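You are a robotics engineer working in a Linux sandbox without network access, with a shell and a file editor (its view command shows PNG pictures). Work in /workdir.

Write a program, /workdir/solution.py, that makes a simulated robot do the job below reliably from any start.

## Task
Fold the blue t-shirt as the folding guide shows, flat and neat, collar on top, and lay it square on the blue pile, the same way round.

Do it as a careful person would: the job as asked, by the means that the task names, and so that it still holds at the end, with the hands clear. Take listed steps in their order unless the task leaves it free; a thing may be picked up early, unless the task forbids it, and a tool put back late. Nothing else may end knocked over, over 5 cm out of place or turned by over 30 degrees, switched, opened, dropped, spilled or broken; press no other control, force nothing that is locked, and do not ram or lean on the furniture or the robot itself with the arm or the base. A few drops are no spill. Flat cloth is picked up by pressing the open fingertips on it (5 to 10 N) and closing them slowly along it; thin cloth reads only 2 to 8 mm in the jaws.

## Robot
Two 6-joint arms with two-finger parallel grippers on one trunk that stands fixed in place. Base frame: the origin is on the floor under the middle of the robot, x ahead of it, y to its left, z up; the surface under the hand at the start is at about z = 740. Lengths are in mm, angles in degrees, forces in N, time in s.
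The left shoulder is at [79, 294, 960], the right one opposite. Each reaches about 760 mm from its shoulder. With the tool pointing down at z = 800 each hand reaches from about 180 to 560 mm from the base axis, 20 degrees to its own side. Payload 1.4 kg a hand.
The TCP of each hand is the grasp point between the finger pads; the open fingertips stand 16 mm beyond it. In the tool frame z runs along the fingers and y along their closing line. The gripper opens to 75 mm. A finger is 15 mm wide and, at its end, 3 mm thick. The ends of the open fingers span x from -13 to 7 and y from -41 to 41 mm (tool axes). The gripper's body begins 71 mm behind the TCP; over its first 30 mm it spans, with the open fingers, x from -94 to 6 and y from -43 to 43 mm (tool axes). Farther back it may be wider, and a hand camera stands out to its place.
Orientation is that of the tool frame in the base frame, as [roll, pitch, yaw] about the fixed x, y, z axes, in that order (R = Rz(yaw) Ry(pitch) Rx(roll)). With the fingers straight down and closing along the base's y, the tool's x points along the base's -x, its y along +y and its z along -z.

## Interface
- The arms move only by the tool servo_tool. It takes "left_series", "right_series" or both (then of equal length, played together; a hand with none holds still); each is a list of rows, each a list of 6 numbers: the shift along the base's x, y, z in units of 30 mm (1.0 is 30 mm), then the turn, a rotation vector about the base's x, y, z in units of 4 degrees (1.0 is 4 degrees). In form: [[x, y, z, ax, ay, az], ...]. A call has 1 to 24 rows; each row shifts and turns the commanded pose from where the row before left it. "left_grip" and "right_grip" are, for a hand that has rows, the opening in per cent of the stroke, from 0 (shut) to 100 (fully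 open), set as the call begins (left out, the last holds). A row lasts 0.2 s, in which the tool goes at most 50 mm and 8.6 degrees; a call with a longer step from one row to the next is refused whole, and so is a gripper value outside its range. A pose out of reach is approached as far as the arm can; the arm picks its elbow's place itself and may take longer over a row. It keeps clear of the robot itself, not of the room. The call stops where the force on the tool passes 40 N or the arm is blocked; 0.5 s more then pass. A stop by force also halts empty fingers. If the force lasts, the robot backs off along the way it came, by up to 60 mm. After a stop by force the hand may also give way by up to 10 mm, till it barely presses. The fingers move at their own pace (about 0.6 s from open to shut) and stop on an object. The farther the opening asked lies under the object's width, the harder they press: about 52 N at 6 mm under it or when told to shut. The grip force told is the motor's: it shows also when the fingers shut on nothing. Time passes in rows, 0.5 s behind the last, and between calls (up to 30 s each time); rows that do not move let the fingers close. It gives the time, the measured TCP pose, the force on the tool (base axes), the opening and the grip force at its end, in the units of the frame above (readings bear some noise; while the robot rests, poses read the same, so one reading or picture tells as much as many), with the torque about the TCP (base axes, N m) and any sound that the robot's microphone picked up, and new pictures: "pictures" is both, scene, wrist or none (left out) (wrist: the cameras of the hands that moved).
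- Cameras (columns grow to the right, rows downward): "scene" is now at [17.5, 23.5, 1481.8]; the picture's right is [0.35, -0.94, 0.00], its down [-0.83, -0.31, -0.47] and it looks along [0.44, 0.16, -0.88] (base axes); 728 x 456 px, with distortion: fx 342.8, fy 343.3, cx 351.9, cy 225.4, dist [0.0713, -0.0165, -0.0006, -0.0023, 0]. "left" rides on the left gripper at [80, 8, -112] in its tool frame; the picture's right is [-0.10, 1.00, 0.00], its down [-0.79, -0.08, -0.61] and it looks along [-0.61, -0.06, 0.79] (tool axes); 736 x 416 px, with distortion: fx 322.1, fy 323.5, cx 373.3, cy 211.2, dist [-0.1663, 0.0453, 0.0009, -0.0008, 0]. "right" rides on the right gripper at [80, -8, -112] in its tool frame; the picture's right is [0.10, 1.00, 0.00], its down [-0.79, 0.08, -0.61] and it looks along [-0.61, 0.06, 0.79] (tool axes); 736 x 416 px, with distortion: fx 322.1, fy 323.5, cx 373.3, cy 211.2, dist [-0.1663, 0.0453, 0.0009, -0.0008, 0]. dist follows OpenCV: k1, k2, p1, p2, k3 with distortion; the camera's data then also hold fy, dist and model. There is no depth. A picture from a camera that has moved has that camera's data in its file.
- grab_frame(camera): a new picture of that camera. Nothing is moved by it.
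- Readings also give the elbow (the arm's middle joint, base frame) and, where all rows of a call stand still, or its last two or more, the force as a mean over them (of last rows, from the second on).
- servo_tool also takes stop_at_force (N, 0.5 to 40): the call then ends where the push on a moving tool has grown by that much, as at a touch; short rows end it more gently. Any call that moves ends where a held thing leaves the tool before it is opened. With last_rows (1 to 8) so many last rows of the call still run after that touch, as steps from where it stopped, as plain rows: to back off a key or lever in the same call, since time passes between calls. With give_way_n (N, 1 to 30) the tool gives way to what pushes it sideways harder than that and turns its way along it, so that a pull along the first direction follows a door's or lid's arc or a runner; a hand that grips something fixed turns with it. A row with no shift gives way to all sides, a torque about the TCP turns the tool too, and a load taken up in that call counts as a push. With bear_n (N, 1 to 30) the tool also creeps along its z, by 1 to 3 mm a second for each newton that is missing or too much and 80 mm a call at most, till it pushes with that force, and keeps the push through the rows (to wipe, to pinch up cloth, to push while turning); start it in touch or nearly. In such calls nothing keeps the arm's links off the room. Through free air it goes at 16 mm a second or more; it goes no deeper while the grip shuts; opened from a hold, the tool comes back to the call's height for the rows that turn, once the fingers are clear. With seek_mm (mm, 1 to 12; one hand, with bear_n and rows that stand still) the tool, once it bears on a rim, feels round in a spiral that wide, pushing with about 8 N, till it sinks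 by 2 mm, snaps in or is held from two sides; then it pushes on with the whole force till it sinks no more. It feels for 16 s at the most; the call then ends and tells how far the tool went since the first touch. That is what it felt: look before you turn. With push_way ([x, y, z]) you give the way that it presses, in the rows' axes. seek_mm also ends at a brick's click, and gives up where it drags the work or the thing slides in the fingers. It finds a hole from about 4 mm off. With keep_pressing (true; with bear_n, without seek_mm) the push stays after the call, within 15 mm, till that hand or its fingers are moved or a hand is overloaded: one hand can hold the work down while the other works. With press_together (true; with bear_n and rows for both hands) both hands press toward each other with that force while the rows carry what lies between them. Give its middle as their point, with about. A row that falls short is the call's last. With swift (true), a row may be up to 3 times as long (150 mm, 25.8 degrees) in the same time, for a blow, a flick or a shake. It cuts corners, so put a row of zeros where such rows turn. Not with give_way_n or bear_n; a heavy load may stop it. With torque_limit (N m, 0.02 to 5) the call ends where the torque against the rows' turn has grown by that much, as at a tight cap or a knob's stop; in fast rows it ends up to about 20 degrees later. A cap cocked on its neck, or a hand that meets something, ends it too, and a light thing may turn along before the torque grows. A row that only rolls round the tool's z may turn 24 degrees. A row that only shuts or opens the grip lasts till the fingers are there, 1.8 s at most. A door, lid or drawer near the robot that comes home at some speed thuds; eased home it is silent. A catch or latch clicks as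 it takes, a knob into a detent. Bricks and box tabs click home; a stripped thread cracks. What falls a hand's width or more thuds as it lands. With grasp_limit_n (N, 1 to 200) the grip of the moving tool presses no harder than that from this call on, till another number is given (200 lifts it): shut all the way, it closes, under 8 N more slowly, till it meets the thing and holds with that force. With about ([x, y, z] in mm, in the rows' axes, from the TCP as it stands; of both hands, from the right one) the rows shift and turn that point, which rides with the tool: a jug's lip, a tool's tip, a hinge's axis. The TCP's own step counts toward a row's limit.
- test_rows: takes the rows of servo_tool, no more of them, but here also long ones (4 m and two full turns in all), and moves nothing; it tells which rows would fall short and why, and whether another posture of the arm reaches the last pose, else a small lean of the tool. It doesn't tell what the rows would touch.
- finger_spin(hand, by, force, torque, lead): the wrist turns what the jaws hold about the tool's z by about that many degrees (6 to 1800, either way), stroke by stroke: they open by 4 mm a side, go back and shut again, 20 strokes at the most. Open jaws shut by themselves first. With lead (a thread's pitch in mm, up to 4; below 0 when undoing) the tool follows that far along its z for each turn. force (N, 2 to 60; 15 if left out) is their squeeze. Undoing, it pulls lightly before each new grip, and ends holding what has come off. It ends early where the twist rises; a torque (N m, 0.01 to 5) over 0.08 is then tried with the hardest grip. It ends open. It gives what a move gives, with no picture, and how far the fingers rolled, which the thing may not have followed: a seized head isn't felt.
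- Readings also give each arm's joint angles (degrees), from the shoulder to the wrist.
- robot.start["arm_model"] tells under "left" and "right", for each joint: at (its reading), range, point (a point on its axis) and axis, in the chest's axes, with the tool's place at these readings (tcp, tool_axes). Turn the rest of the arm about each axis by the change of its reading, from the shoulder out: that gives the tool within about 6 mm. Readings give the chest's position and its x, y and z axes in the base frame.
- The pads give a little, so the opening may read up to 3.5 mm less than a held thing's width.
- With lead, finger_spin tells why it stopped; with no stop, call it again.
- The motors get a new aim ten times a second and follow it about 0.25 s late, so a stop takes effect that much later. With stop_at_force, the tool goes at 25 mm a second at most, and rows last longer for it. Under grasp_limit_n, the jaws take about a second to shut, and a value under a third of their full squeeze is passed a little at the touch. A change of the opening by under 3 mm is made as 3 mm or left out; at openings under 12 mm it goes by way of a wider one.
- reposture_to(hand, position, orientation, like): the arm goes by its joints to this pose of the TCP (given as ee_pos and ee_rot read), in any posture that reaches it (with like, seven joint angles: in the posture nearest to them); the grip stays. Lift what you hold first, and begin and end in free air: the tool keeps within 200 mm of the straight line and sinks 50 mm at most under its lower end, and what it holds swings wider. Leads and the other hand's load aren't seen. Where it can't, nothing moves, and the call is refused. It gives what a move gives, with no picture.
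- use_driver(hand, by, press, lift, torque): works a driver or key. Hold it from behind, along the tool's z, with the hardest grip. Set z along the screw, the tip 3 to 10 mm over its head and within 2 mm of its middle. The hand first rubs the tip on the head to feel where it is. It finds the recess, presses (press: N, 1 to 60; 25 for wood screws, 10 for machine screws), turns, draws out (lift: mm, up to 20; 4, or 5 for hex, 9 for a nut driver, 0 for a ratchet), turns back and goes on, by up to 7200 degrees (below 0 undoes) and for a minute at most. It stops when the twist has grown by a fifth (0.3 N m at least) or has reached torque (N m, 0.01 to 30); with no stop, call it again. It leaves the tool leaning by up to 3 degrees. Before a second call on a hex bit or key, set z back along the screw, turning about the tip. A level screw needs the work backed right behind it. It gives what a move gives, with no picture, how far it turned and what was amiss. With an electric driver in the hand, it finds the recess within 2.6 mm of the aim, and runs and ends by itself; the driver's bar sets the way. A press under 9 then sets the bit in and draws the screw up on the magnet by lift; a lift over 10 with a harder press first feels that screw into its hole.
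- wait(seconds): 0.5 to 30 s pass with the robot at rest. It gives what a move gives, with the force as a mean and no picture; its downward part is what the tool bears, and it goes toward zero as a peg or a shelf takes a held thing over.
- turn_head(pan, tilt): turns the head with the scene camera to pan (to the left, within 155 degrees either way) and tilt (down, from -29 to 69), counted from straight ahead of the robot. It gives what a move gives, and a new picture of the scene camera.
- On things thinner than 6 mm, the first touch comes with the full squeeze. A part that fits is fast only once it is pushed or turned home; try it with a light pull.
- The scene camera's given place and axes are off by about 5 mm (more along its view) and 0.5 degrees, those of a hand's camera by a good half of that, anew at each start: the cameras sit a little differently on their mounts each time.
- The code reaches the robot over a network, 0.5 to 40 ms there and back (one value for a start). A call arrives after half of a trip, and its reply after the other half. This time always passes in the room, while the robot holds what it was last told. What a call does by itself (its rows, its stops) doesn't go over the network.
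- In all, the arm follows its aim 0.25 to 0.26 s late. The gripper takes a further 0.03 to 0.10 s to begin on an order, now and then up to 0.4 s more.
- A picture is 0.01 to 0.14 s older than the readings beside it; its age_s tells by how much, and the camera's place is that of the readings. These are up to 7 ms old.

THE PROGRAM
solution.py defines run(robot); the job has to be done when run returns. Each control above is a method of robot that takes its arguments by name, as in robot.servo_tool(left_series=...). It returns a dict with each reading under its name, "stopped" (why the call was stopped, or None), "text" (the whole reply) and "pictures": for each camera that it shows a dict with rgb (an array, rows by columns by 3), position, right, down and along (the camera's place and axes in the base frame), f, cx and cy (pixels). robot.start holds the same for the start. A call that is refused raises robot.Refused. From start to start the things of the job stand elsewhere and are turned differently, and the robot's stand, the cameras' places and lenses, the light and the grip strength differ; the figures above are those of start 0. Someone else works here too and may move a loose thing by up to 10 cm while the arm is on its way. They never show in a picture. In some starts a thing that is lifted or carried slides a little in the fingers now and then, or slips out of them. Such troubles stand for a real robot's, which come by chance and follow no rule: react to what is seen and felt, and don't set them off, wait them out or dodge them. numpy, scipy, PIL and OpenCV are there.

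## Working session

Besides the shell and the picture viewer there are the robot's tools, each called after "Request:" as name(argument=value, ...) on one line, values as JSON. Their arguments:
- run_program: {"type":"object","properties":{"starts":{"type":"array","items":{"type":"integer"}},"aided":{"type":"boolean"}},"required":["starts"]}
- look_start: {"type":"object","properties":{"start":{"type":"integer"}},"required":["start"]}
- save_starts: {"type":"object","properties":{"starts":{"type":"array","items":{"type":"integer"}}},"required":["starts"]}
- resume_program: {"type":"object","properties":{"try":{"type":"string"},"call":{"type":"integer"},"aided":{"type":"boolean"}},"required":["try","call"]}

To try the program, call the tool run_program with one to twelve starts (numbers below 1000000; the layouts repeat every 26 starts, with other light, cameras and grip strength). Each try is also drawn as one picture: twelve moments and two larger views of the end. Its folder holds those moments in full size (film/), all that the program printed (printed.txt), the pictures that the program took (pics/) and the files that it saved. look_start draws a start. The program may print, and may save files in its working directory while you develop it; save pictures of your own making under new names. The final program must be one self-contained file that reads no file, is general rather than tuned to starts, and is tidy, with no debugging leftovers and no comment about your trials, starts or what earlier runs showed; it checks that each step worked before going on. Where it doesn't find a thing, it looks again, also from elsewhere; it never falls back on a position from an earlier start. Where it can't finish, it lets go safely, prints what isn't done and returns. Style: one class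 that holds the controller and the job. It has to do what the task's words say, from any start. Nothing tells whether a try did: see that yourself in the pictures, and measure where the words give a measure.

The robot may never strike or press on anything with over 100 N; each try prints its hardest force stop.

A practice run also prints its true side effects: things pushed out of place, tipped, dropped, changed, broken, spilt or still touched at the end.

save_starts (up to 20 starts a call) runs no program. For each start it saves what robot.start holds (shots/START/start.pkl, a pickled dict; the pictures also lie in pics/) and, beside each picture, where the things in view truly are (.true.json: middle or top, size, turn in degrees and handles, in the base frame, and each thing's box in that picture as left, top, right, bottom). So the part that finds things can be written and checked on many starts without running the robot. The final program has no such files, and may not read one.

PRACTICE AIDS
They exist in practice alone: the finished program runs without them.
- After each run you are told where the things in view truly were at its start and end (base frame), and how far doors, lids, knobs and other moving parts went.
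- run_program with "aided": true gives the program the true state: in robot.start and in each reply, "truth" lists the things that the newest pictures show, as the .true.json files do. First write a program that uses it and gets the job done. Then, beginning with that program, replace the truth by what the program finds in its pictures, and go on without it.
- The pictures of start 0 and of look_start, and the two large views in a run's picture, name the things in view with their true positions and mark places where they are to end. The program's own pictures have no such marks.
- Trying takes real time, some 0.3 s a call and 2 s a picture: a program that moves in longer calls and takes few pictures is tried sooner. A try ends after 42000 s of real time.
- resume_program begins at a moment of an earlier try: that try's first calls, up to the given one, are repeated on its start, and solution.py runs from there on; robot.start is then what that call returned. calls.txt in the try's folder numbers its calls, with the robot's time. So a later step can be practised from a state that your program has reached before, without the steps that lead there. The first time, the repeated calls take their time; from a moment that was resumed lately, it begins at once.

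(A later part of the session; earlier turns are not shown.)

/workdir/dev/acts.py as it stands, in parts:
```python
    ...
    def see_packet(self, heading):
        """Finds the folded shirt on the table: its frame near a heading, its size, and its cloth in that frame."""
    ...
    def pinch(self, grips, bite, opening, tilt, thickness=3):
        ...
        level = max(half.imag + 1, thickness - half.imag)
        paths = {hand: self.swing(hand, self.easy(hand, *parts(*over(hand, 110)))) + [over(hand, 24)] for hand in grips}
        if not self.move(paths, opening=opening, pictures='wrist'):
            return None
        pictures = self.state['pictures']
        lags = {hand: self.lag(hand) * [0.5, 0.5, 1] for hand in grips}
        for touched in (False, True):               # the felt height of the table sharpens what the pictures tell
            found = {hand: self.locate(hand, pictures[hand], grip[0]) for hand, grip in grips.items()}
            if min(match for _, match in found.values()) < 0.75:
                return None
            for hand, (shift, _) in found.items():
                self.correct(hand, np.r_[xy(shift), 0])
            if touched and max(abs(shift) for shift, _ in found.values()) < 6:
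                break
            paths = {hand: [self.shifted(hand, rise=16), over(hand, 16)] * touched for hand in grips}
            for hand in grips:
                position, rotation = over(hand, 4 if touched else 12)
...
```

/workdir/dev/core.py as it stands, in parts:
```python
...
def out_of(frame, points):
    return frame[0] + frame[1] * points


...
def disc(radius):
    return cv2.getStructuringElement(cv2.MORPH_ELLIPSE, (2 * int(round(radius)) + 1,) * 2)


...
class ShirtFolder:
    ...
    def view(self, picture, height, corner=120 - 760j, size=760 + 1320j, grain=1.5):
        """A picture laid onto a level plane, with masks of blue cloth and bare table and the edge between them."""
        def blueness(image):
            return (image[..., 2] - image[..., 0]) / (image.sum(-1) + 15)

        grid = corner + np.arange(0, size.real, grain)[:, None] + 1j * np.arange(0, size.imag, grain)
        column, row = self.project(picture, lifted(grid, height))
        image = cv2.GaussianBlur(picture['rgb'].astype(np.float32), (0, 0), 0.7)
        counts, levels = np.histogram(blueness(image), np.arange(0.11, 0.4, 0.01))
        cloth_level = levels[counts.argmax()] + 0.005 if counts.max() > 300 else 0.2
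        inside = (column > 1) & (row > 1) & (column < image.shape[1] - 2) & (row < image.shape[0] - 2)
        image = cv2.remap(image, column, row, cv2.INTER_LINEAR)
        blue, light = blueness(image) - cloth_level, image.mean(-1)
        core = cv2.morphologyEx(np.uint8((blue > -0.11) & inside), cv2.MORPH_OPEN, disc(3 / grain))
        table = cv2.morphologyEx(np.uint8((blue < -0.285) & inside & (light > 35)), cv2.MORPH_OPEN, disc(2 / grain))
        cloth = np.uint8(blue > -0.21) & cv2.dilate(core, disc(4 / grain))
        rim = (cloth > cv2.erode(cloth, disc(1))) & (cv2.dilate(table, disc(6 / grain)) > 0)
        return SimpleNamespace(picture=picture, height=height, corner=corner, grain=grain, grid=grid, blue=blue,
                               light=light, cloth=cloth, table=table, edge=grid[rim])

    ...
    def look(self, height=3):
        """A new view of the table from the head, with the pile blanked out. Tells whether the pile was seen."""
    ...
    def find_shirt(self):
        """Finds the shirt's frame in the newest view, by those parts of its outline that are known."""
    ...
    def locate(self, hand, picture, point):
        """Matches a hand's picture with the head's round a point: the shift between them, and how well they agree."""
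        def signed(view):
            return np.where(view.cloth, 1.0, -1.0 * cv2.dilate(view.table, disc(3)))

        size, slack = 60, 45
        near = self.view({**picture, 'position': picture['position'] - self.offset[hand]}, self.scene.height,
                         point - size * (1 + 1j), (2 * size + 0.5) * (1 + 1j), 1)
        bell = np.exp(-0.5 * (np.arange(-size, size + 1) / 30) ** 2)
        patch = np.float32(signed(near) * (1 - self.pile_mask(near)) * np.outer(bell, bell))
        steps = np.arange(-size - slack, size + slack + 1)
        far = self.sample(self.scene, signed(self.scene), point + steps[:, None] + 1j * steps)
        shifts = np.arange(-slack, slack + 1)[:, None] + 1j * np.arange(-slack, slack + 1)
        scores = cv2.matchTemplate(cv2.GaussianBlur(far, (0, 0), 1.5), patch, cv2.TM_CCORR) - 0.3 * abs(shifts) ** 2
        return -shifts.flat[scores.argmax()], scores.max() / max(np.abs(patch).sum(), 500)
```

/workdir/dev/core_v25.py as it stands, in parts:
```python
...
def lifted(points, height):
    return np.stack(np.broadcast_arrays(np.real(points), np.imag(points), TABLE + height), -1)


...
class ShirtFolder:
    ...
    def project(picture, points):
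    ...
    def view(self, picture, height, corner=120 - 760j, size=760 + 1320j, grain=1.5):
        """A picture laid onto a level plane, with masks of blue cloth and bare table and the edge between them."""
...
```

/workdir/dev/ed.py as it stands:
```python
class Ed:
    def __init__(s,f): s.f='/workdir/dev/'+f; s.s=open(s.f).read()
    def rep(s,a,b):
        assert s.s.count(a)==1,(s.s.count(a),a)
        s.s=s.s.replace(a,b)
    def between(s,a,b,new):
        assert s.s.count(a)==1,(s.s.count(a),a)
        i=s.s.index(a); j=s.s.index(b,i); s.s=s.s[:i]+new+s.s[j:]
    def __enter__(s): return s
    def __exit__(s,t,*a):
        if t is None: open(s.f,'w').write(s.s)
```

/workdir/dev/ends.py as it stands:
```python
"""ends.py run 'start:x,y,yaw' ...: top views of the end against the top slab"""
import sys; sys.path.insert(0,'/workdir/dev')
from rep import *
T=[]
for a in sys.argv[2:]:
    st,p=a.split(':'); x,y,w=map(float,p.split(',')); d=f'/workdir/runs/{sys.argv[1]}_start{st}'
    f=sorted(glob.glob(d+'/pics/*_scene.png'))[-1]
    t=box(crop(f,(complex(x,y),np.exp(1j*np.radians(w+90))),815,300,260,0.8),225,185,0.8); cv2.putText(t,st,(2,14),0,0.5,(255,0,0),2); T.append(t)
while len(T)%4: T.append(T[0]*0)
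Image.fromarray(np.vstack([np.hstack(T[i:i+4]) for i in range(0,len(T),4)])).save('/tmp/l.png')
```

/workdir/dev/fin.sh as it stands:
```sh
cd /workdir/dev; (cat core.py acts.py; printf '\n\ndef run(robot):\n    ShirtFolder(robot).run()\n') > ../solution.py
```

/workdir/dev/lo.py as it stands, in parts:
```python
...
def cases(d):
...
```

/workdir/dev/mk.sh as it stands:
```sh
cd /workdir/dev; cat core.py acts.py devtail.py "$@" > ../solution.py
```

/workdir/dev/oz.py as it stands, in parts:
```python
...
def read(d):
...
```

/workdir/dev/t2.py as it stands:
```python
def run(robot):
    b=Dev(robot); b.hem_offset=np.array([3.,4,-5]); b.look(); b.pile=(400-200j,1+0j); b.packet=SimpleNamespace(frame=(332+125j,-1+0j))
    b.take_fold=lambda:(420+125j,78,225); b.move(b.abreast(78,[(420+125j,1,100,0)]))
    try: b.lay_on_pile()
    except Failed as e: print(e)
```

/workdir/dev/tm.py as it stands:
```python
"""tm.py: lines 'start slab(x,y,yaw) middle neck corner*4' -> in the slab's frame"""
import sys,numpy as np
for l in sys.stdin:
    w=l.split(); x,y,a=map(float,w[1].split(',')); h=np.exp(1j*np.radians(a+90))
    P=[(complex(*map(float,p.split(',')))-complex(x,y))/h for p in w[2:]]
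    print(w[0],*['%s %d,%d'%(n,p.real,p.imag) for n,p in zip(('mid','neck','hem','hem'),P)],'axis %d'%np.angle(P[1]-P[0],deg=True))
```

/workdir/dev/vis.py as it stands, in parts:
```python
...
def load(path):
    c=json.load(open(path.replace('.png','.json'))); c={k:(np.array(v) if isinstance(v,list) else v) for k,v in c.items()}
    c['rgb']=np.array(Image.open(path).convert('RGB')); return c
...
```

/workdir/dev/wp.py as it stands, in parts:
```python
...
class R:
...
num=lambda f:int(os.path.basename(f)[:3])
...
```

View /tmp/v.png

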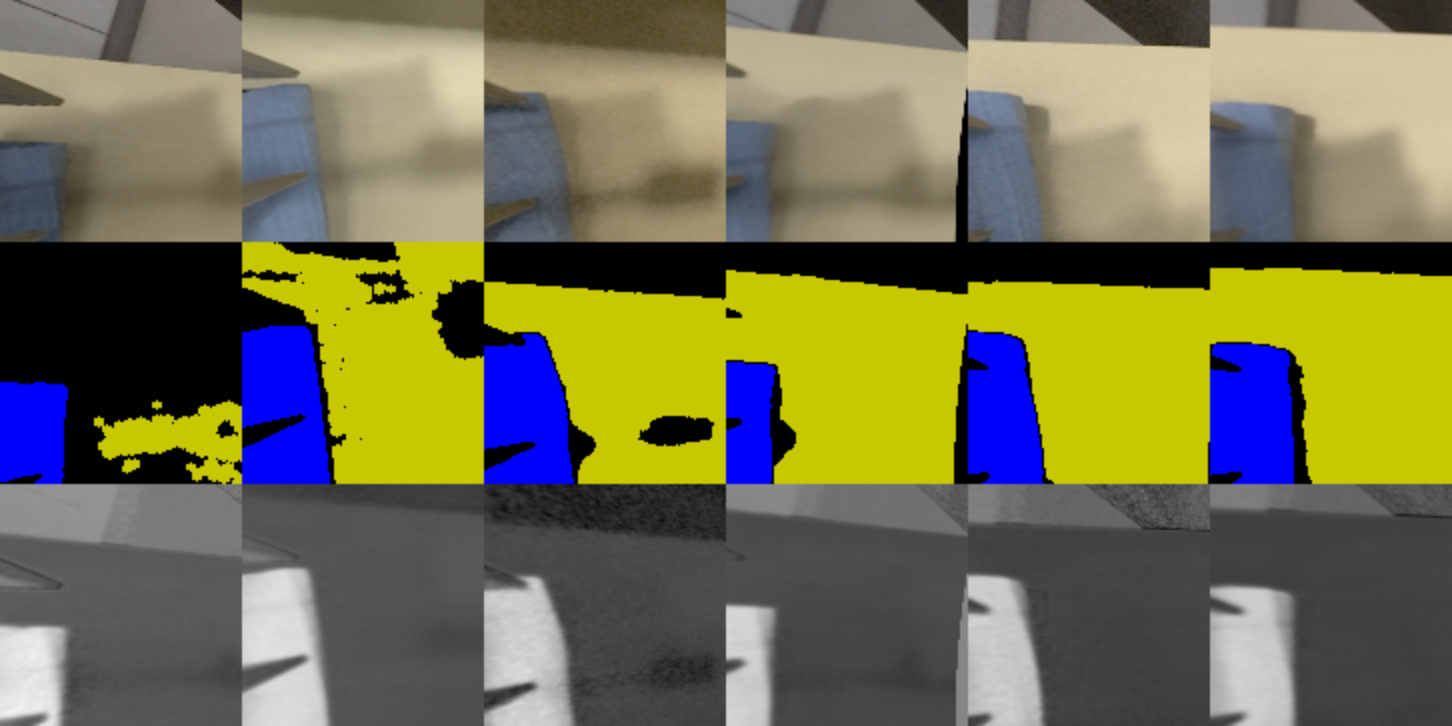

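```bash
cd /workdir/dev; cat > /tmp/lv.py <<'E'
import sys,glob,cv2,numpy as np
def lv(p):
    im=cv2.GaussianBlur(cv2.imread(p)[...,::-1].astype(np.float32),(0,0),0.7); b=(im[...,2]-im[...,0])/(im.sum(-1)+15)
    c,l=np.histogram(b,np.arange(0.11,0.4,0.01)); cl=l[c.argmax()]+0.005 if c.max()>300 else 0.2
    c,l=np.histogram(b,np.arange(-0.3,-0.045,0.01),weights=im.mean(-1)**2); return cl,l[c.argmax()]+0.005
def one(d):
    return [(cam,p[8:],*lv(p)) for cam in ('scene','left','right') for p in sorted(glob.glob(f'{d}/pics/*_{cam}.png'))[1::(7 if cam=='scene' else 1)]]
from multiprocessing import Pool
res=sum(Pool(4).map(one,sys.argv[1:]),[])
for cam in ('scene','left','right'):
    A=np.array([x[2:] for x in res if x[0]==cam]); q=[0,1,5,25,50,75,95,99,100]
    print(cam,len(A),'\n cloth',np.percentile(A[:,0],q).round(3),'\n table',np.percentile(A[:,1],q).round(3),'\n diff',np.percentile(A[:,0]-A[:,1],q).round(3))
for x in sorted(res,key=lambda x:x[2]-x[3])[:10]: print(x[1],round(x[2],3),round(x[3],3))
E
python3 /tmp/lv.py ../runs/{083,101,105,108,111,114,117,119,121,122}_start*
```

```text
scene 474 
 cloth [0.115 0.145 0.165 0.185 0.195 0.205 0.225 0.248 0.255] 
 table [-0.215 -0.205 -0.188 -0.175 -0.165 -0.155 -0.135 -0.105 -0.105] 
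 diff [0.33 0.33 0.34 0.35 0.36 0.36 0.37 0.37 0.38]
left 504 
 cloth [0.115 0.115 0.117 0.145 0.165 0.195 0.215 0.235 0.245] 
 table [-0.215 -0.195 -0.185 -0.165 -0.155 -0.135 -0.115 -0.105 -0.055] 
 diff [0.24 0.28 0.29 0.31 0.32 0.34 0.35 0.36 0.36]
right 509 
 cloth [0.115 0.115 0.125 0.155 0.175 0.195 0.215 0.225 0.245] 
 table [-0.205 -0.205 -0.185 -0.165 -0.155 -0.145 -0.125 -0.105 -0.055] 
 diff [0.21 0.27 0.28 0.31 0.34 0.35 0.35 0.36 0.36]
083_start910/pics/091_right.png 0.155 -0.055
101_start925/pics/072_right.png 0.165 -0.065
121_start1019/pics/107_right.png 0.185 -0.055
121_start1019/pics/117_right.png 0.185 -0.055
122_start1028/pics/031_left.png 0.185 -0.055
111_start965/pics/092_right.png 0.145 -0.125
083_start911/pics/088_right.png 0.135 -0.135
114_start971/pics/132_right.png 0.125 -0.145
117_start999/pics/081_right.png 0.135 -0.135
119_start1007/pics/094_right.png 0.125 -0.145
```

```bash
cd /workdir/dev; cat > /tmp/e.py <<'E'
from ed import Ed
with Ed('core.py') as e:
    e.rep("""        inside = (column > 1) & (row > 1)""","""        counts, levels = np.histogram(blueness(image), np.arange(-0.3, -0.08, 0.01))
        table_limit = np.clip(levels[counts.argmax()] + 0.045 - cloth_level, -0.285, -0.23)
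        inside = (column > 1) & (row > 1)""")
    e.rep("""        table = cv2.morphologyEx(np.uint8((blue < -0.285) & inside & (light > 35)), cv2.MORPH_OPEN, disc(2 / grain))
""","""        table = np.uint8((blue < table_limit) & inside & (light > 35))
        table = cv2.morphologyEx(table, cv2.MORPH_OPEN, disc(2 / grain))
""")
    e.rep("size, slack = 60, 45","size, slack = 60, 55")
with Ed('acts.py') as e:
    e.rep("for _, match in found.values()) < 0.75:","for _, match in found.values()) < (0.75 if touched else 0.68):")
E
grep -q "table_limit" core.py || PYTHONPATH=. python3 /tmp/e.py; python3 lo.py /tmp/lo1.pkl ../runs/{101,105,108,111,114,117,119,121,122}_start* | head -1; python3 - <<'E'
import pickle,numpy as np
a=pickle.load(open('/tmp/lo0.pkl','rb')); b=pickle.load(open('/tmp/lo1.pkl','rb'))
assert [x[:4] for x in a]==[x[:4] for x in b]
print(np.bincount([int(round(abs(x[4]-y[4]))) for x,y in zip(a,b)]))
for x,y in zip(a,b):
    if x[5]>0.3 and (abs(x[4]-y[4])>2.5 or abs(x[5]-y[5])>0.05 or y[5]<0.84): print(*x,'->',*y[4:])
E
```

```text
882 [0.   0.82 0.88 0.91 0.95]
[786  42  13   8  13   5   5   0   4   2   2   0   0   0   2]
101_start925 91 right hem (-1+1j) 1.0 -> (3+4j) 0.97
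101_start926 95 right hem (-0+7j) 0.98 -> (-8+9j) 0.95
101_start927 98 right hem (-5+6j) 0.99 -> (-2+20j) 0.94
101_start929 93 right hem (-21-10j) 0.94 -> (-17-10j) 0.93
105_start935 108 left hem (-17-45j) 0.75 -> (-19-50j) 0.79
105_start936 100 right hem (-9+1j) 0.99 -> (-6+5j) 0.96
105_start938 93 right hem (-11-0j) 0.99 -> (-7-0j) 0.95
105_start942 80 left hem (-10-17j) 0.94 -> (-7-19j) 0.93
105_start943 93 right hem (-4+2j) 1.0 -> (1+11j) 0.95
105_start944 96 right hem (5+2j) 0.99 -> (8+4j) 0.93
108_start946 105 left hem (-8-20j) 0.94 -> (-3-21j) 0.89
108_start953 99 right hem (-10+2j) 0.98 -> (-6+4j) 0.94
108_start966 98 right hem (-2-12j) 0.98 -> (1-12j) 0.95
111_start961 84 right hem (-24-7j) 0.95 -> (-21-6j) 0.91
111_start965 92 right hem (-10-0j) 0.98 -> (-7-0j) 0.97
114_start968 83 left hem (2-10j) 0.97 -> (10-8j) 0.95
114_start969 92 right hem (-5+1j) 1.0 -> (-1+3j) 0.97
114_start971 132 left hem (-4-7j) 0.96 -> (-3-10j) 0.95
114_start971 132 right hem (-8+12j) 0.96 -> (-5+12j) 0.94
117_start1001 80 left hem (3-45j) 0.82 -> (2-49j) 0.82
117_start1002 111 right hem (-15-0j) 0.97 -> (-10+4j) 0.93
117_start1002 127 right hem (-9+11j) 0.97 -> (-6+16j) 0.95
117_start1004 123 right hem (-9+7j) 0.95 -> (-8+16j) 0.95
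117_start995 93 right hem (-12-0j) 0.98 -> (-7+2j) 0.95
117_start999 81 right hem (-26+1j) 0.91 -> (-24+9j) 0.91
119_start1007 94 right hem (-8-13j) 0.97 -> (-0-14j) 0.93
119_start1013 105 left hem (-13-45j) 0.81 -> (-13-45j) 0.81
119_start1013 105 right hem (-12-12j) 0.95 -> (-8-12j) 0.89
119_start1014 92 right hem (-9+4j) 0.98 -> (-6+6j) 0.93
119_start1015 88 left hem (-4-12j) 0.93 -> (-0-11j) 0.93
121_start1018 80 left hem (-9-45j) 0.82 -> (-12-47j) 0.82
121_start1020 82 left hem (-14-16j) 0.93 -> (-12-18j) 0.92
121_start1021 93 right hem (-5-0j) 1.0 -> (-2+2j) 0.96
121_start1021 147 right fold (-4+6j) 0.99 -> (-7+8j) 0.99
122_start1027 78 left hem (4-44j) 0.66 -> (10-43j) 0.85
122_start1027 85 left hem (4-39j) 0.75 -> (10-39j) 0.86
122_start1027 92 left hem (3-37j) 0.48 -> (11-43j) 0.84
122_start1027 98 left hem (2-36j) 0.79 -> (8-37j) 0.87
122_start1027 98 right hem (-8-2j) 0.99 -> (-5-2j) 0.96
122_start1031 99 right hem (-5+1j) 0.93 -> (-5+4j) 0.93
122_start1034 91 right hem (1+9j) 0.95 -> (-0+23j) 0.93
122_start1071 90 right hem (-4-0j) 1.0 -> (-0+8j) 0.96
```

```bash
cd /workdir/dev; cat > /tmp/v3.py <<'E'
import sys; sys.path.insert(0,'/workdir/dev')
from lo import *
O=type(sys)('O'); exec(open('core_v25.py').read()+open('acts_v25.py').read(),O.__dict__); g=O.ShirtFolder(R())
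a=pickle.load(open('/tmp/lo0.pkl','rb')); b=pickle.load(open('/tmp/lo1.pkl','rb')); T=[]
for x,y in sorted(zip(a,b),key=lambda p:-abs(p[0][4]-p[1][4]))[:8]:
    d='/workdir/runs/'+x[0]
    for f,hand,n,kind,pt in cases(d):
        if (n,hand)==x[1:3]:
            p=load(f'{d}/pics/{n:03d}_{hand}.png'); v=f.view(p,3,pt-60*(1+1j),120.5*(1+1j),1); w=g.view(p,3,pt-60*(1+1j),120.5*(1+1j),1)
            c,r=f.project(p,S.lifted(v.grid,3)); im=np.uint8(255*(cv2.remap(p['rgb'],c,r,cv2.INTER_LINEAR)/255)**0.5)
            for s,col in ((x[4],(255,0,0)),(y[4],(0,255,0))):
                for z in f.scene.edge+s-pt+60*(1+1j): cv2.circle(im,(int(round(z.imag)),int(round(z.real))),0,col)
            T.append(np.vstack([im]+[np.uint8(np.dstack([u.table*200,u.table*200,u.cloth*255])) for u in (w,v)]))
cv2.imwrite('/tmp/v.png',cv2.resize(np.hstack(T),None,fx=1.5,fy=1.5)[...,::-1])
E
python3 /tmp/v3.py
```

```text
(no output)
```

View /tmp/v.png

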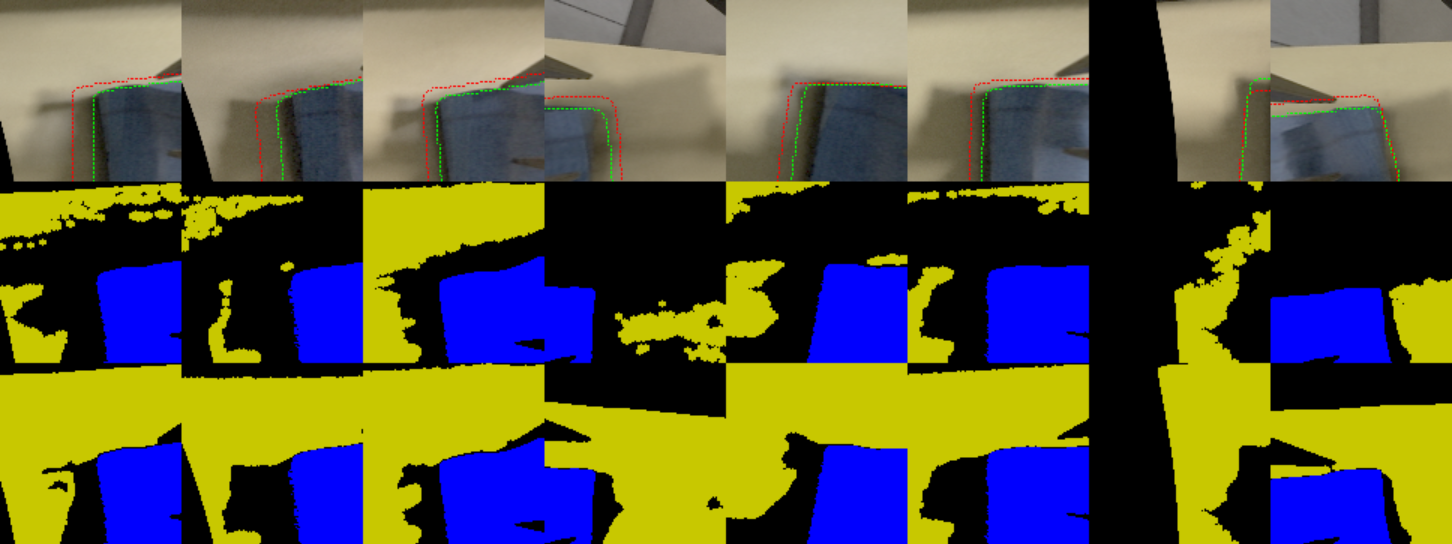

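```bash
cd /workdir/dev; cat > /tmp/lv.py <<'E'
import sys,glob,cv2,numpy as np
def lv(p):
    im=cv2.GaussianBlur(cv2.imread(p)[...,::-1].astype(np.float32),(0,0),0.7); b=(im[...,2]-im[...,0])/(im.sum(-1)+15)
    c,l=np.histogram(b,np.arange(0.11,0.4,0.01)); cl=l[c.argmax()]+0.005 if c.max()>300 else 0.2
    c,l=np.histogram(b,np.arange(-0.3,-0.08,0.01)); A=np.clip(l[c.argmax()]+0.045-cl,-.285,-.23)
    c,l=np.histogram(b-cl,np.arange(-0.45,-0.245,0.01),weights=im.mean(-1)); B=max(l[c.argmax()]+0.045,-.285)
    return A,B
def one(d):
    return [(cam,p[8:],*lv(p)) for cam in ('scene','left','right') for p in sorted(glob.glob(f'{d}/pics/*_{cam}.png'))[1::(3 if cam=='scene' else 1)]]
from multiprocessing import Pool
import collections
res=sum(Pool(4).map(one,sys.argv[1:]),[])
for cam in ('scene','left','right'):
    for k in (2,3): print(cam,k,sorted(collections.Counter(round(float(x[k]),3) for x in res if x[0]==cam).items()))
E
python3 /tmp/lv.py ../runs/{083,101,105,108,111,114,117,119,121,122}_start*
```

```text
scene 2 [(-0.285, 1033), (-0.27, 1)]
scene 3 [(-0.285, 1033), (-0.265, 1)]
left 2 [(-0.285, 254), (-0.28, 64), (-0.27, 89), (-0.26, 54), (-0.25, 27), (-0.24, 12), (-0.23, 4)]
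left 3 [(-0.285, 287), (-0.275, 64), (-0.265, 84), (-0.255, 39), (-0.245, 23), (-0.235, 6), (-0.225, 1)]
right 2 [(-0.285, 338), (-0.28, 40), (-0.27, 21), (-0.26, 34), (-0.25, 39), (-0.24, 30), (-0.23, 7)]
right 3 [(-0.285, 359), (-0.275, 33), (-0.265, 31), (-0.255, 36), (-0.245, 36), (-0.235, 10), (-0.225, 4)]
```

```bash
cd /workdir/dev; sh mk.sh t2.py && python3 fake.py 24 /workdir/runs/075_start758/pics/003_scene.png 2>&1 | tail -2; sh fin.sh; awk 'length>120' ../solution.py | wc -l; cp acts.py acts_v26.py; cp core.py core_v26.py; diff ../solution.py ../runs/122_start1027/solution.py
```

```text
the shirt did not come to lie square on the pile
time 26.999999999999993
0
256,257d255
<         counts, levels = np.histogram(blueness(image), np.arange(-0.3, -0.08, 0.01))
<         table_limit = np.clip(levels[counts.argmax()] + 0.045 - cloth_level, -0.285, -0.23)
262,263c260
<         table = np.uint8((blue < table_limit) & inside & (light > 35))
<         table = cv2.morphologyEx(table, cv2.MORPH_OPEN, disc(2 / grain))
---
>         table = cv2.morphologyEx(np.uint8((blue < -0.285) & inside & (light > 35)), cv2.MORPH_OPEN, disc(2 / grain))
392c389
<         size, slack = 60, 55
---
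>         size, slack = 60, 45
482c479
<             if min(match for _, match in found.values()) < (0.75 if touched else 0.68):
---
>             if min(match for _, match in found.values()) < 0.75:
```

Request:
run_program(starts=[1027,1039,1040,1041,1042,1043,1044,1046,1047,1048,1049,1050])

```text
start 1027: the program ran to its end; ended at 234 s after 172 calls; force stops 0; side effects: none; picture: runs/123_start1027/film.png
truly, at the start (base frame, mm): blue t-shirt middle [482.0, -13.0, 742.0], its own corners (two of the hem, then the upper outer ends) [[258.0, -190.0, 742.0], [242.0, 143.0, 742.0], [584.0, 245.0, 743.0], [608.0, -259.0, 743.0]], the middle of its top edge [684.0, -3.0, 742.0], 100% lying open; folded blue t-shirt middle [482.0, -486.0, 792.0], turned -83.0 degrees
truly, at the end (base frame, mm): blue t-shirt middle [463.0, -483.0, 815.0], its own corners (two of the hem, then the upper outer ends) [[558.0, -399.0, 804.0], [519.0, -544.0, 810.0], [513.0, -463.0, 812.0], [566.0, -481.0, 803.0]], the middle of its top edge [585.0, -483.0, 804.0], 31% lying open; folded blue t-shirt middle [476.0, -476.0, 792.0], turned -87.0 degrees; folded blue t-shirt middle [483.0, -478.0, 771.0], turned -86.0 degrees; folded blue t-shirt middle [487.0, -475.0, 750.0], turned -85.0 degrees

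start 1039: the program ran to its end; ended at 237 s after 182 calls; force stops 0; side effects: none; picture: runs/123_start1039/film.png
truly, at the start (base frame, mm): blue t-shirt middle [440.0, 33.0, 742.0], its own corners (two of the hem, then the upper outer ends) [[222.0, -151.0, 742.0], [196.0, 181.0, 742.0], [535.0, 294.0, 743.0], [574.0, -210.0, 743.0]], the middle of its top edge [642.0, 49.0, 742.0], 100% lying open; folded blue t-shirt middle [317.0, -274.0, 792.0], turned -85.0 degrees; folded blue t-shirt middle [324.0, -278.0, 771.0], turned -84.0 degrees; folded blue t-shirt middle [328.0, -273.0, 750.0], turned -87.0 degrees
truly, at the end (base frame, mm): blue t-shirt middle [306.0, -272.0, 816.0], its own corners (two of the hem, then the upper outer ends) [[384.0, -218.0, 807.0], [395.0, -290.0, 812.0], [330.0, -238.0, 818.0], [366.0, -304.0, 824.0]], the middle of its top edge [427.0, -263.0, 804.0], 29% lying open; folded blue t-shirt middle [326.0, -273.0, 792.0], turned -82.0 degrees; folded blue t-shirt middle [332.0, -273.0, 771.0], turned -81.0 degrees; folded blue t-shirt middle [337.0, -273.0, 750.0], turned -82.0 degrees

start 1040: the program ran to its end; ended at 241 s after 178 calls; force stops 0; side effects: none; picture: runs/123_start1040/film.png
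truly, at the start (base frame, mm): blue t-shirt middle [562.0, 113.0, 742.0], its own corners (two of the hem, then the upper outer ends) [[316.0, -32.0, 742.0], [347.0, 300.0, 742.0], [700.0, 354.0, 743.0], [653.0, -149.0, 743.0]], the middle of its top edge [764.0, 95.0, 742.0], 100% lying open; folded blue t-shirt middle [414.0, -334.0, 792.0], turned -110.0 degrees; folded blue t-shirt middle [413.0, -345.0, 771.0], turned -109.0 degrees; folded blue t-shirt middle [420.0, -339.0, 750.0], turned -112.0 degrees
truly, at the end (base frame, mm): blue t-shirt middle [405.0, -339.0, 816.0], its own corners (two of the hem, then the upper outer ends) [[519.0, -345.0, 808.0], [449.0, -416.0, 810.0], [465.0, -320.0, 816.0], [434.0, -401.0, 820.0]], the middle of its top edge [516.0, -375.0, 804.0], 28% lying open; folded blue t-shirt middle [415.0, -342.0, 792.0], turned -111.0 degrees; folded blue t-shirt middle [415.0, -351.0, 771.0], turned -110.0 degrees; folded blue t-shirt middle [421.0, -350.0, 750.0], turned -110.0 degrees

start 1041: the program ran to its end; ended at 243 s after 181 calls; force stops 0; side effects: none; picture: runs/123_start1041/film.png
truly, at the start (base frame, mm): blue t-shirt middle [520.0, 117.0, 742.0], its own corners (two of the hem, then the upper outer ends) [[339.0, -103.0, 742.0], [253.0, 218.0, 742.0], [565.0, 391.0, 743.0], [696.0, -97.0, 743.0]], the middle of its top edge [715.0, 170.0, 742.0], 100% lying open; folded blue t-shirt middle [438.0, -241.0, 792.0], turned -85.0 degrees; folded blue t-shirt middle [444.0, -244.0, 771.0], turned -84.0 degrees; folded blue t-shirt middle [450.0, -240.0, 750.0], turned -87.0 degrees
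truly, at the end (base frame, mm): blue t-shirt middle [430.0, -241.0, 816.0], its own corners (two of the hem, then the upper outer ends) [[518.0, -208.0, 818.0], [507.0, -274.0, 813.0], [464.0, -194.0, 822.0], [457.0, -269.0, 812.0]], the middle of its top edge [548.0, -221.0, 804.0], 28% lying open

start 1042: the program ran to its end; ended at 242 s after 176 calls; force stops 0; side effects: none; picture: runs/123_start1042/film.png
truly, at the start (base frame, mm): blue t-shirt middle [412.0, -55.0, 742.0], its own corners (two of the hem, then the upper outer ends) [[192.0, -237.0, 742.0], [169.0, 95.0, 742.0], [509.0, 204.0, 743.0], [543.0, -299.0, 743.0]], the middle of its top edge [614.0, -42.0, 742.0], 100% lying open; folded blue t-shirt middle [481.0, -470.0, 792.0], turned -91.0 degrees; folded blue t-shirt middle [484.0, -478.0, 771.0], turned -90.0 degrees; folded blue t-shirt middle [490.0, -474.0, 750.0], turned -93.0 degrees
truly, at the end (base frame, mm): blue t-shirt middle [471.0, -466.0, 816.0], its own corners (two of the hem, then the upper outer ends) [[567.0, -436.0, 807.0], [549.0, -523.0, 807.0], [530.0, -447.0, 820.0], [500.0, -530.0, 814.0]], the middle of its top edge [590.0, -456.0, 804.0], 28% lying open; folded blue t-shirt middle [486.0, -472.0, 792.0], turned -90.0 degrees; folded blue t-shirt middle [492.0, -477.0, 771.0], turned -89.0 degrees; folded blue t-shirt middle [495.0, -478.0, 750.0], turned -90.0 degrees

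start 1043: the program ran to its end; ended at 182 s after 132 calls; force stops 0; side effects: none; picture: runs/123_start1043/film.png
truly, at the start (base frame, mm): blue t-shirt middle [442.0, 167.0, 742.0], its own corners (two of the hem, then the upper outer ends) [[234.0, -28.0, 742.0], [191.0, 302.0, 742.0], [523.0, 432.0, 743.0], [589.0, -68.0, 743.0]], the middle of its top edge [643.0, 194.0, 742.0], 100% lying open; folded blue t-shirt middle [318.0, -203.0, 792.0], turned -85.0 degrees; folded blue t-shirt middle [324.0, -205.0, 771.0], turned -84.0 degrees; folded blue t-shirt middle [329.0, -201.0, 750.0], turned -86.0 degrees
truly, at the end (base frame, mm): blue t-shirt middle [298.0, -212.0, 818.0], its own corners (two of the hem, then the upper outer ends) [[385.0, -165.0, 807.0], [372.0, -217.0, 806.0], [321.0, -158.0, 821.0], [355.0, -269.0, 816.0]], the middle of its top edge [418.0, -198.0, 804.0], 27% lying open; folded blue t-shirt middle [317.0, -203.0, 792.0], turned -85.0 degrees; folded blue t-shirt middle [324.0, -205.0, 771.0], turned -84.0 degrees

start 1044: the program ran to its end; ended at 240 s after 186 calls; force stops 0; side effects: none; picture: runs/123_start1044/film.png
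truly, at the start (base frame, mm): blue t-shirt middle [510.0, 69.0, 742.0], its own corners (two of the hem, then the upper outer ends) [[289.0, -112.0, 742.0], [268.0, 220.0, 742.0], [608.0, 328.0, 743.0], [639.0, -176.0, 743.0]], the middle of its top edge [712.0, 81.0, 742.0], 100% lying open; folded blue t-shirt middle [449.0, -331.0, 792.0], turned -65.0 degrees; folded blue t-shirt middle [455.0, -340.0, 771.0], turned -64.0 degrees; folded blue t-shirt middle [458.0, -331.0, 750.0], turned -67.0 degrees
truly, at the end (base frame, mm): blue t-shirt middle [441.0, -338.0, 816.0], its own corners (two of the hem, then the upper outer ends) [[506.0, -236.0, 812.0], [525.0, -369.0, 809.0], [458.0, -324.0, 811.0], [495.0, -365.0, 827.0]], the middle of its top edge [539.0, -267.0, 804.0], 30% lying open; folded blue t-shirt middle [446.0, -323.0, 792.0], turned -65.0 degrees; folded blue t-shirt middle [451.0, -331.0, 771.0], turned -64.0 degrees; folded blue t-shirt middle [456.0, -328.0, 750.0], turned -64.0 degrees

start 1046: the program ran to its end; ended at 214 s after 163 calls; force stops 0; side effects: none; picture: runs/123_start1046/film.png
truly, at the start (base frame, mm): blue t-shirt middle [492.0, -24.0, 742.0], its own corners (two of the hem, then the upper outer ends) [[278.0, -213.0, 742.0], [245.0, 119.0, 742.0], [582.0, 238.0, 743.0], [631.0, -264.0, 743.0]], the middle of its top edge [694.0, -4.0, 742.0], 100% lying open; folded blue t-shirt middle [490.0, -494.0, 792.0], turned -93.0 degrees; folded blue t-shirt middle [493.0, -503.0, 771.0], turned -92.0 degrees; folded blue t-shirt middle [499.0, -499.0, 750.0], turned -94.0 degrees
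truly, at the end (base frame, mm): blue t-shirt middle [466.0, -484.0, 816.0], its own corners (two of the hem, then the upper outer ends) [[565.0, -461.0, 807.0], [526.0, -521.0, 812.0], [506.0, -440.0, 832.0], [485.0, -548.0, 825.0]], the middle of its top edge [588.0, -509.0, 804.0], 28% lying open; folded blue t-shirt middle [487.0, -487.0, 792.0], turned -100.0 degrees; folded blue t-shirt middle [490.0, -500.0, 771.0], turned -100.0 degrees; folded blue t-shirt middle [493.0, -500.0, 750.0], turned -99.0 degrees

start 1047: the program ran to its end; ended at 227 s after 173 calls; force stops 0; side effects: none; picture: runs/123_start1047/film.png
truly, at the start (base frame, mm): blue t-shirt middle [429.0, 80.0, 742.0], its own corners (two of the hem, then the upper outer ends) [[204.0, -97.0, 742.0], [190.0, 236.0, 742.0], [532.0, 337.0, 743.0], [554.0, -167.0, 743.0]], the middle of its top edge [631.0, 89.0, 742.0], 100% lying open; folded blue t-shirt middle [377.0, -356.0, 792.0], turned -104.0 degrees; folded blue t-shirt middle [378.0, -366.0, 771.0], turned -103.0 degrees; folded blue t-shirt middle [384.0, -359.0, 750.0], turned -105.0 degrees
truly, at the end (base frame, mm): blue t-shirt middle [358.0, -358.0, 815.0], its own corners (two of the hem, then the upper outer ends) [[441.0, -338.0, 807.0], [430.0, -410.0, 806.0], [424.0, -324.0, 826.0], [389.0, -423.0, 815.0]], the middle of its top edge [475.0, -396.0, 804.0], 29% lying open; folded blue t-shirt middle [380.0, -366.0, 792.0], turned -106.0 degrees; folded blue t-shirt middle [381.0, -375.0, 771.0], turned -104.0 degrees; folded blue t-shirt middle [386.0, -374.0, 750.0], turned -104.0 degrees

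start 1048: the program ran to its end; ended at 242 s after 180 calls; force stops 0; side effects: none; picture: runs/123_start1048/film.png
truly, at the start (base frame, mm): blue t-shirt middle [425.0, 12.0, 742.0], its own corners (two of the hem, then the upper outer ends) [[172.0, -121.0, 742.0], [219.0, 209.0, 742.0], [573.0, 245.0, 743.0], [503.0, -254.0, 743.0]], the middle of its top edge [625.0, -17.0, 742.0], 100% lying open; folded blue t-shirt middle [400.0, -483.0, 792.0], turned -119.0 degrees; folded blue t-shirt middle [398.0, -487.0, 771.0], turned -118.0 degrees; folded blue t-shirt middle [405.0, -483.0, 750.0], turned -120.0 degrees
truly, at the end (base frame, mm): blue t-shirt middle [366.0, -461.0, 818.0], its own corners (two of the hem, then the upper outer ends) [[446.0, -499.0, 807.0], [372.0, -521.0, 808.0], [434.0, -428.0, 822.0], [357.0, -538.0, 809.0]], the middle of its top edge [473.0, -534.0, 804.0], 27% lying open; folded blue t-shirt middle [389.0, -475.0, 792.0], turned -125.0 degrees; folded blue t-shirt middle [387.0, -477.0, 771.0], turned -124.0 degrees; folded blue t-shirt middle [392.0, -478.0, 750.0], turned -123.0 degrees

start 1049: the program ran to its end; ended at 302 s after 213 calls; force stops 0; side effects: none; picture: runs/123_start1049/film.png
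truly, at the start (base frame, mm): blue t-shirt middle [496.0, -63.0, 742.0], its own corners (two of the hem, then the upper outer ends) [[271.0, -238.0, 742.0], [258.0, 94.0, 742.0], [600.0, 194.0, 743.0], [620.0, -311.0, 743.0]], the middle of its top edge [698.0, -55.0, 742.0], 100% lying open; folded blue t-shirt middle [330.0, -359.0, 792.0], turned -99.0 degrees; folded blue t-shirt middle [332.0, -368.0, 771.0], turned -98.0 degrees; folded blue t-shirt middle [338.0, -365.0, 750.0], turned -100.0 degrees
truly, at the end (base frame, mm): blue t-shirt middle [314.0, -350.0, 819.0], its own corners (two of the hem, then the upper outer ends) [[417.0, -311.0, 806.0], [366.0, -388.0, 806.0], [357.0, -329.0, 818.0], [347.0, -395.0, 819.0]], the middle of its top edge [438.0, -364.0, 804.0], 30% lying open; folded blue t-shirt middle [336.0, -357.0, 792.0], turned -95.0 degrees; folded blue t-shirt middle [343.0, -363.0, 771.0], turned -94.0 degrees; folded blue t-shirt middle [348.0, -360.0, 750.0], turned -93.0 degrees

start 1050: the program ran to its end; ended at 260 s after 187 calls; force stops 0; side effects: none; picture: runs/123_start1050/film.png
truly, at the start (base frame, mm): blue t-shirt middle [424.0, 65.0, 742.0], its own corners (two of the hem, then the upper outer ends) [[218.0, -132.0, 742.0], [172.0, 198.0, 742.0], [503.0, 331.0, 743.0], [571.0, -169.0, 743.0]], the middle of its top edge [625.0, 93.0, 742.0], 100% lying open; folded blue t-shirt middle [292.0, -367.0, 792.0], turned -91.0 degrees; folded blue t-shirt middle [296.0, -374.0, 771.0], turned -89.0 degrees; folded blue t-shirt middle [301.0, -370.0, 750.0], turned -92.0 degrees; folding guide middle [743.0, -16.0, 873.0], turned -87.0 degrees
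truly, at the end (base frame, mm): blue t-shirt middle [278.0, -365.0, 816.0], its own corners (two of the hem, then the upper outer ends) [[370.0, -332.0, 806.0], [343.0, -396.0, 812.0], [301.0, -330.0, 816.0], [309.0, -426.0, 820.0]], the middle of its top edge [403.0, -362.0, 804.0], 28% lying open; folded blue t-shirt middle [302.0, -364.0, 792.0], turned -93.0 degrees; folded blue t-shirt middle [306.0, -372.0, 771.0], turned -92.0 degrees; folded blue t-shirt middle [311.0, -370.0, 750.0], turned -91.0 degrees
```

```bash
cd /workdir/dev; cat > /tmp/r123.txt <<'E'
1027 476,-476,-87 463,-483 585,-483 558,-399 519,-544
1039 326,-273,-82 306,-272 427,-263 384,-218 395,-290
1040 415,-342,-111 405,-339 516,-375 519,-345 449,-416
1042 486,-472,-90 471,-466 590,-456 567,-436 549,-523
1043 317,-203,-85 298,-212 418,-198 385,-165 372,-217
1044 446,-323,-65 441,-338 539,-267 506,-236 525,-369
1046 487,-487,-100 466,-484 588,-509 565,-461 526,-521
1047 380,-366,-106 358,-358 475,-396 441,-338 430,-410
1048 389,-475,-125 366,-461 473,-534 446,-499 372,-521
1049 336,-357,-95 314,-350 438,-364 417,-311 366,-388
1050 302,-364,-93 278,-365 403,-362 370,-332 343,-396
E
python3 tm.py < /tmp/r123.txt; python3 ends.py 123 $(awk '{print $1":"$2}' /tmp/r123.txt) 1041:445,-236,-84; python3 ly.py ../runs/123_start* | cut -c1-130
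```

```text
1027 mid -13,-6 neck 108,-12 hem 85,72 hem 39,-70 axis -3
1039 mid -19,3 neck 101,-4 hem 65,46 hem 65,-26 axis -3
1040 mid -10,0 neck 106,5 hem 98,34 hem 58,-56 axis 3
1042 mid -15,6 neck 104,16 hem 81,36 hem 63,-51 axis 4
1043 mid -19,-7 neck 101,-3 hem 71,31 hem 53,-18 axis 1
1044 mid -10,-11 neck 107,11 hem 91,53 hem 52,-75 axis 10
1046 mid -21,0 neck 103,-4 hem 72,39 hem 44,-26 axis -1
1047 mid -23,1 neck 99,-2 hem 50,43 hem 60,-28 axis -1
1048 mid -26,-1 neck 102,0 hem 60,13 hem 12,-47 axis 0
1049 mid -22,5 neck 102,1 hem 76,52 hem 32,-28 axis -1
1050 mid -23,-2 neck 100,7 hem 66,35 hem 42,-29 axis 4
23_/044 401   6 sl -7 neck-19, -6 |  10,  0, -5 | end   5, -4,  2 w 204 R -99 up 0
23_/040 423   5 sl -1 neck -5, -4 |  14,  4, -3 | end  -1,  0, -2 w 196 R -89 up 2
23_/043 314   6 sl  2 neck -6, -3 |   8, -9, -1 | end  -2, -5,  2 w 193 R -95 up -12
23_/041 433   8 sl -7 neck -1,  0 |   5, -3,  0 | end   1, -1,  1 w 194 R -96 up -5
23_/048 414   2 sl -5 neck  0, -1 |  13,  2,  0 | end  -1,  0, -2 w 174 R -81 up -2
23_/027 446   8 sl -6 neck-16, -1 |  13,  8,  1 | end   4,  0, -4 w 214 R -95 up -11
23_/046 457  10 sl -4 neck -6, -1 |   7, -2,  1 | end  -1, -4, -1 w 184 R -94 up -10
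23_/047 372   6 sl -3 neck -1, -1 |  11,  3,  3 | end  -1, -2, -1 w 191 R -87 up -5
23_/049 331  -2 sl  1 neck -1, -6 |   6,  9,  3 | end  -2,  2, -2 w 191 R -80 up 0
23_/050 312  -6 sl -4 neck -2,  0 |   9,  5,  3 | end  -1,  1,  1 w 185 R -91 up 2
23_/039 321   1 sl  1 neck  9,  0 |   6, -6,  4 | end   1,  4,  2 w 191 R -91 up -9
23_/042 427  15 sl  0 neck -7, -3 |  13, 18, 10 | end  -2,  7,  2 w 180 R -79 up 1
```

View /tmp/l.png

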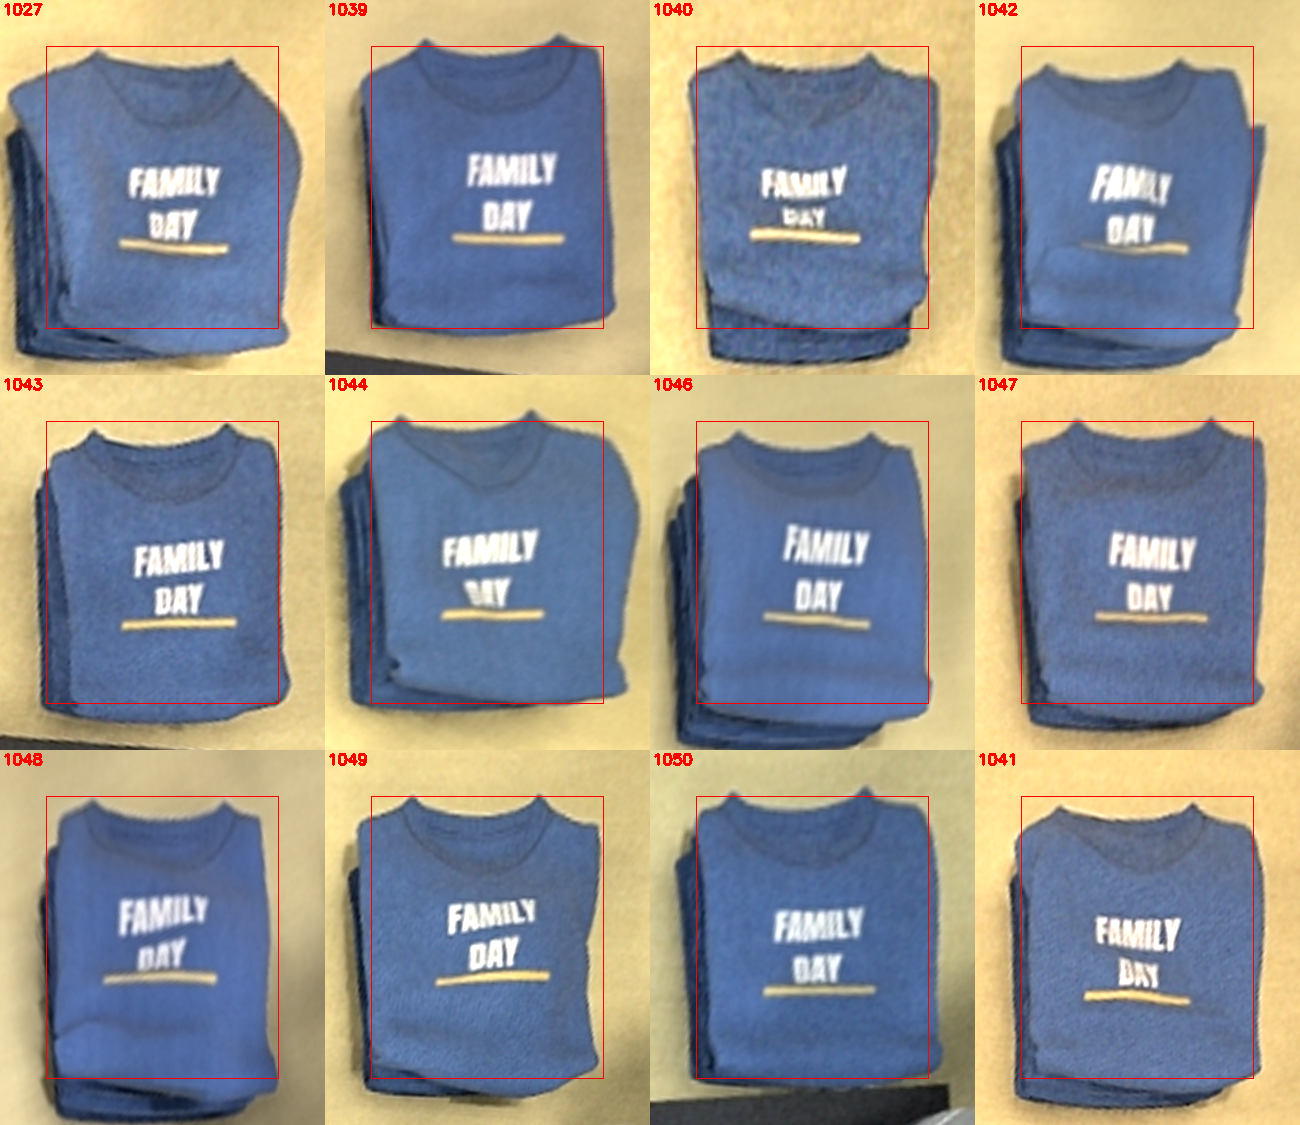

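```bash
cd /workdir/dev; cat > st.py <<'E'
"""st.py dirs: strip, lifted hem, laid hem, packet, turned packet, first look on the pile, laid"""
import sys; sys.path.insert(0,'/workdir/dev')
from wp import S,R,load,np,num
import cv2,glob
rows=[]
for d in sys.argv[1:]:
    r=R(); f=S.ShirtFolder(r)
    Ls=sorted(map(num,glob.glob(d+'/pics/*_left.png')))[1:]; Rs=sorted(map(num,glob.glob(d+'/pics/*_right.png')))[1:]
    both=sorted(set(Ls)&set(Rs)); F=sorted(glob.glob(d+'/pics/*_scene.png')); before=lambda n:[p for p in F if num(p)<n][-1]
    def top(p,fr,h):
        grid=S.out_of(fr,(160-np.arange(0,320,1.4))[:,None]+1j*(140-np.arange(0,280,1.4)))
        p=load(p); c,rr=f.project(p,S.lifted(grid,h)); im=cv2.remap(p['rgb'],c,rr,cv2.INTER_CUBIC); im=np.uint8(255*np.clip(im/190,0,1)**0.8)
        cv2.rectangle(im,(100-67,114-81),(100+67,114+81),(255,0,0)); return im
    r.pic=load(before(Ls[0])); f.look(); f.find_shirt(); f.halves={1:None,-1:None}
    r.pic=load(before(both[0])); f.look(); f.find_shirt(); fr=S.out_of(f.shirt,328),f.shirt[1]
    A=[p for p in F if num(p)>both[0]]
    T=[top(before(both[0]),fr,5),top(A[0],fr,5),top(A[2],fr,8),top(A[3],fr,8)]
    p0=before(both[-1]); r.pic=load(p0); f.look(); f.see_packet(-1); P=f.pile; G=[p for p in F if num(p)>both[-1]]
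    k=[i for i in range(1,len(G)) if num(G[i])==num(G[i-1])+1][0]
    rows.append(np.hstack(T+[top(p0,f.packet.frame,10),top(G[0],P,68),top(G[k],P,68)]))
cv2.imwrite('/tmp/v.png',np.vstack(rows)[...,::-1])
E
python3 st.py ../runs/123_start{1027,1044,1042,1047} ../runs/122_start1034
```

```text
(no output)
```

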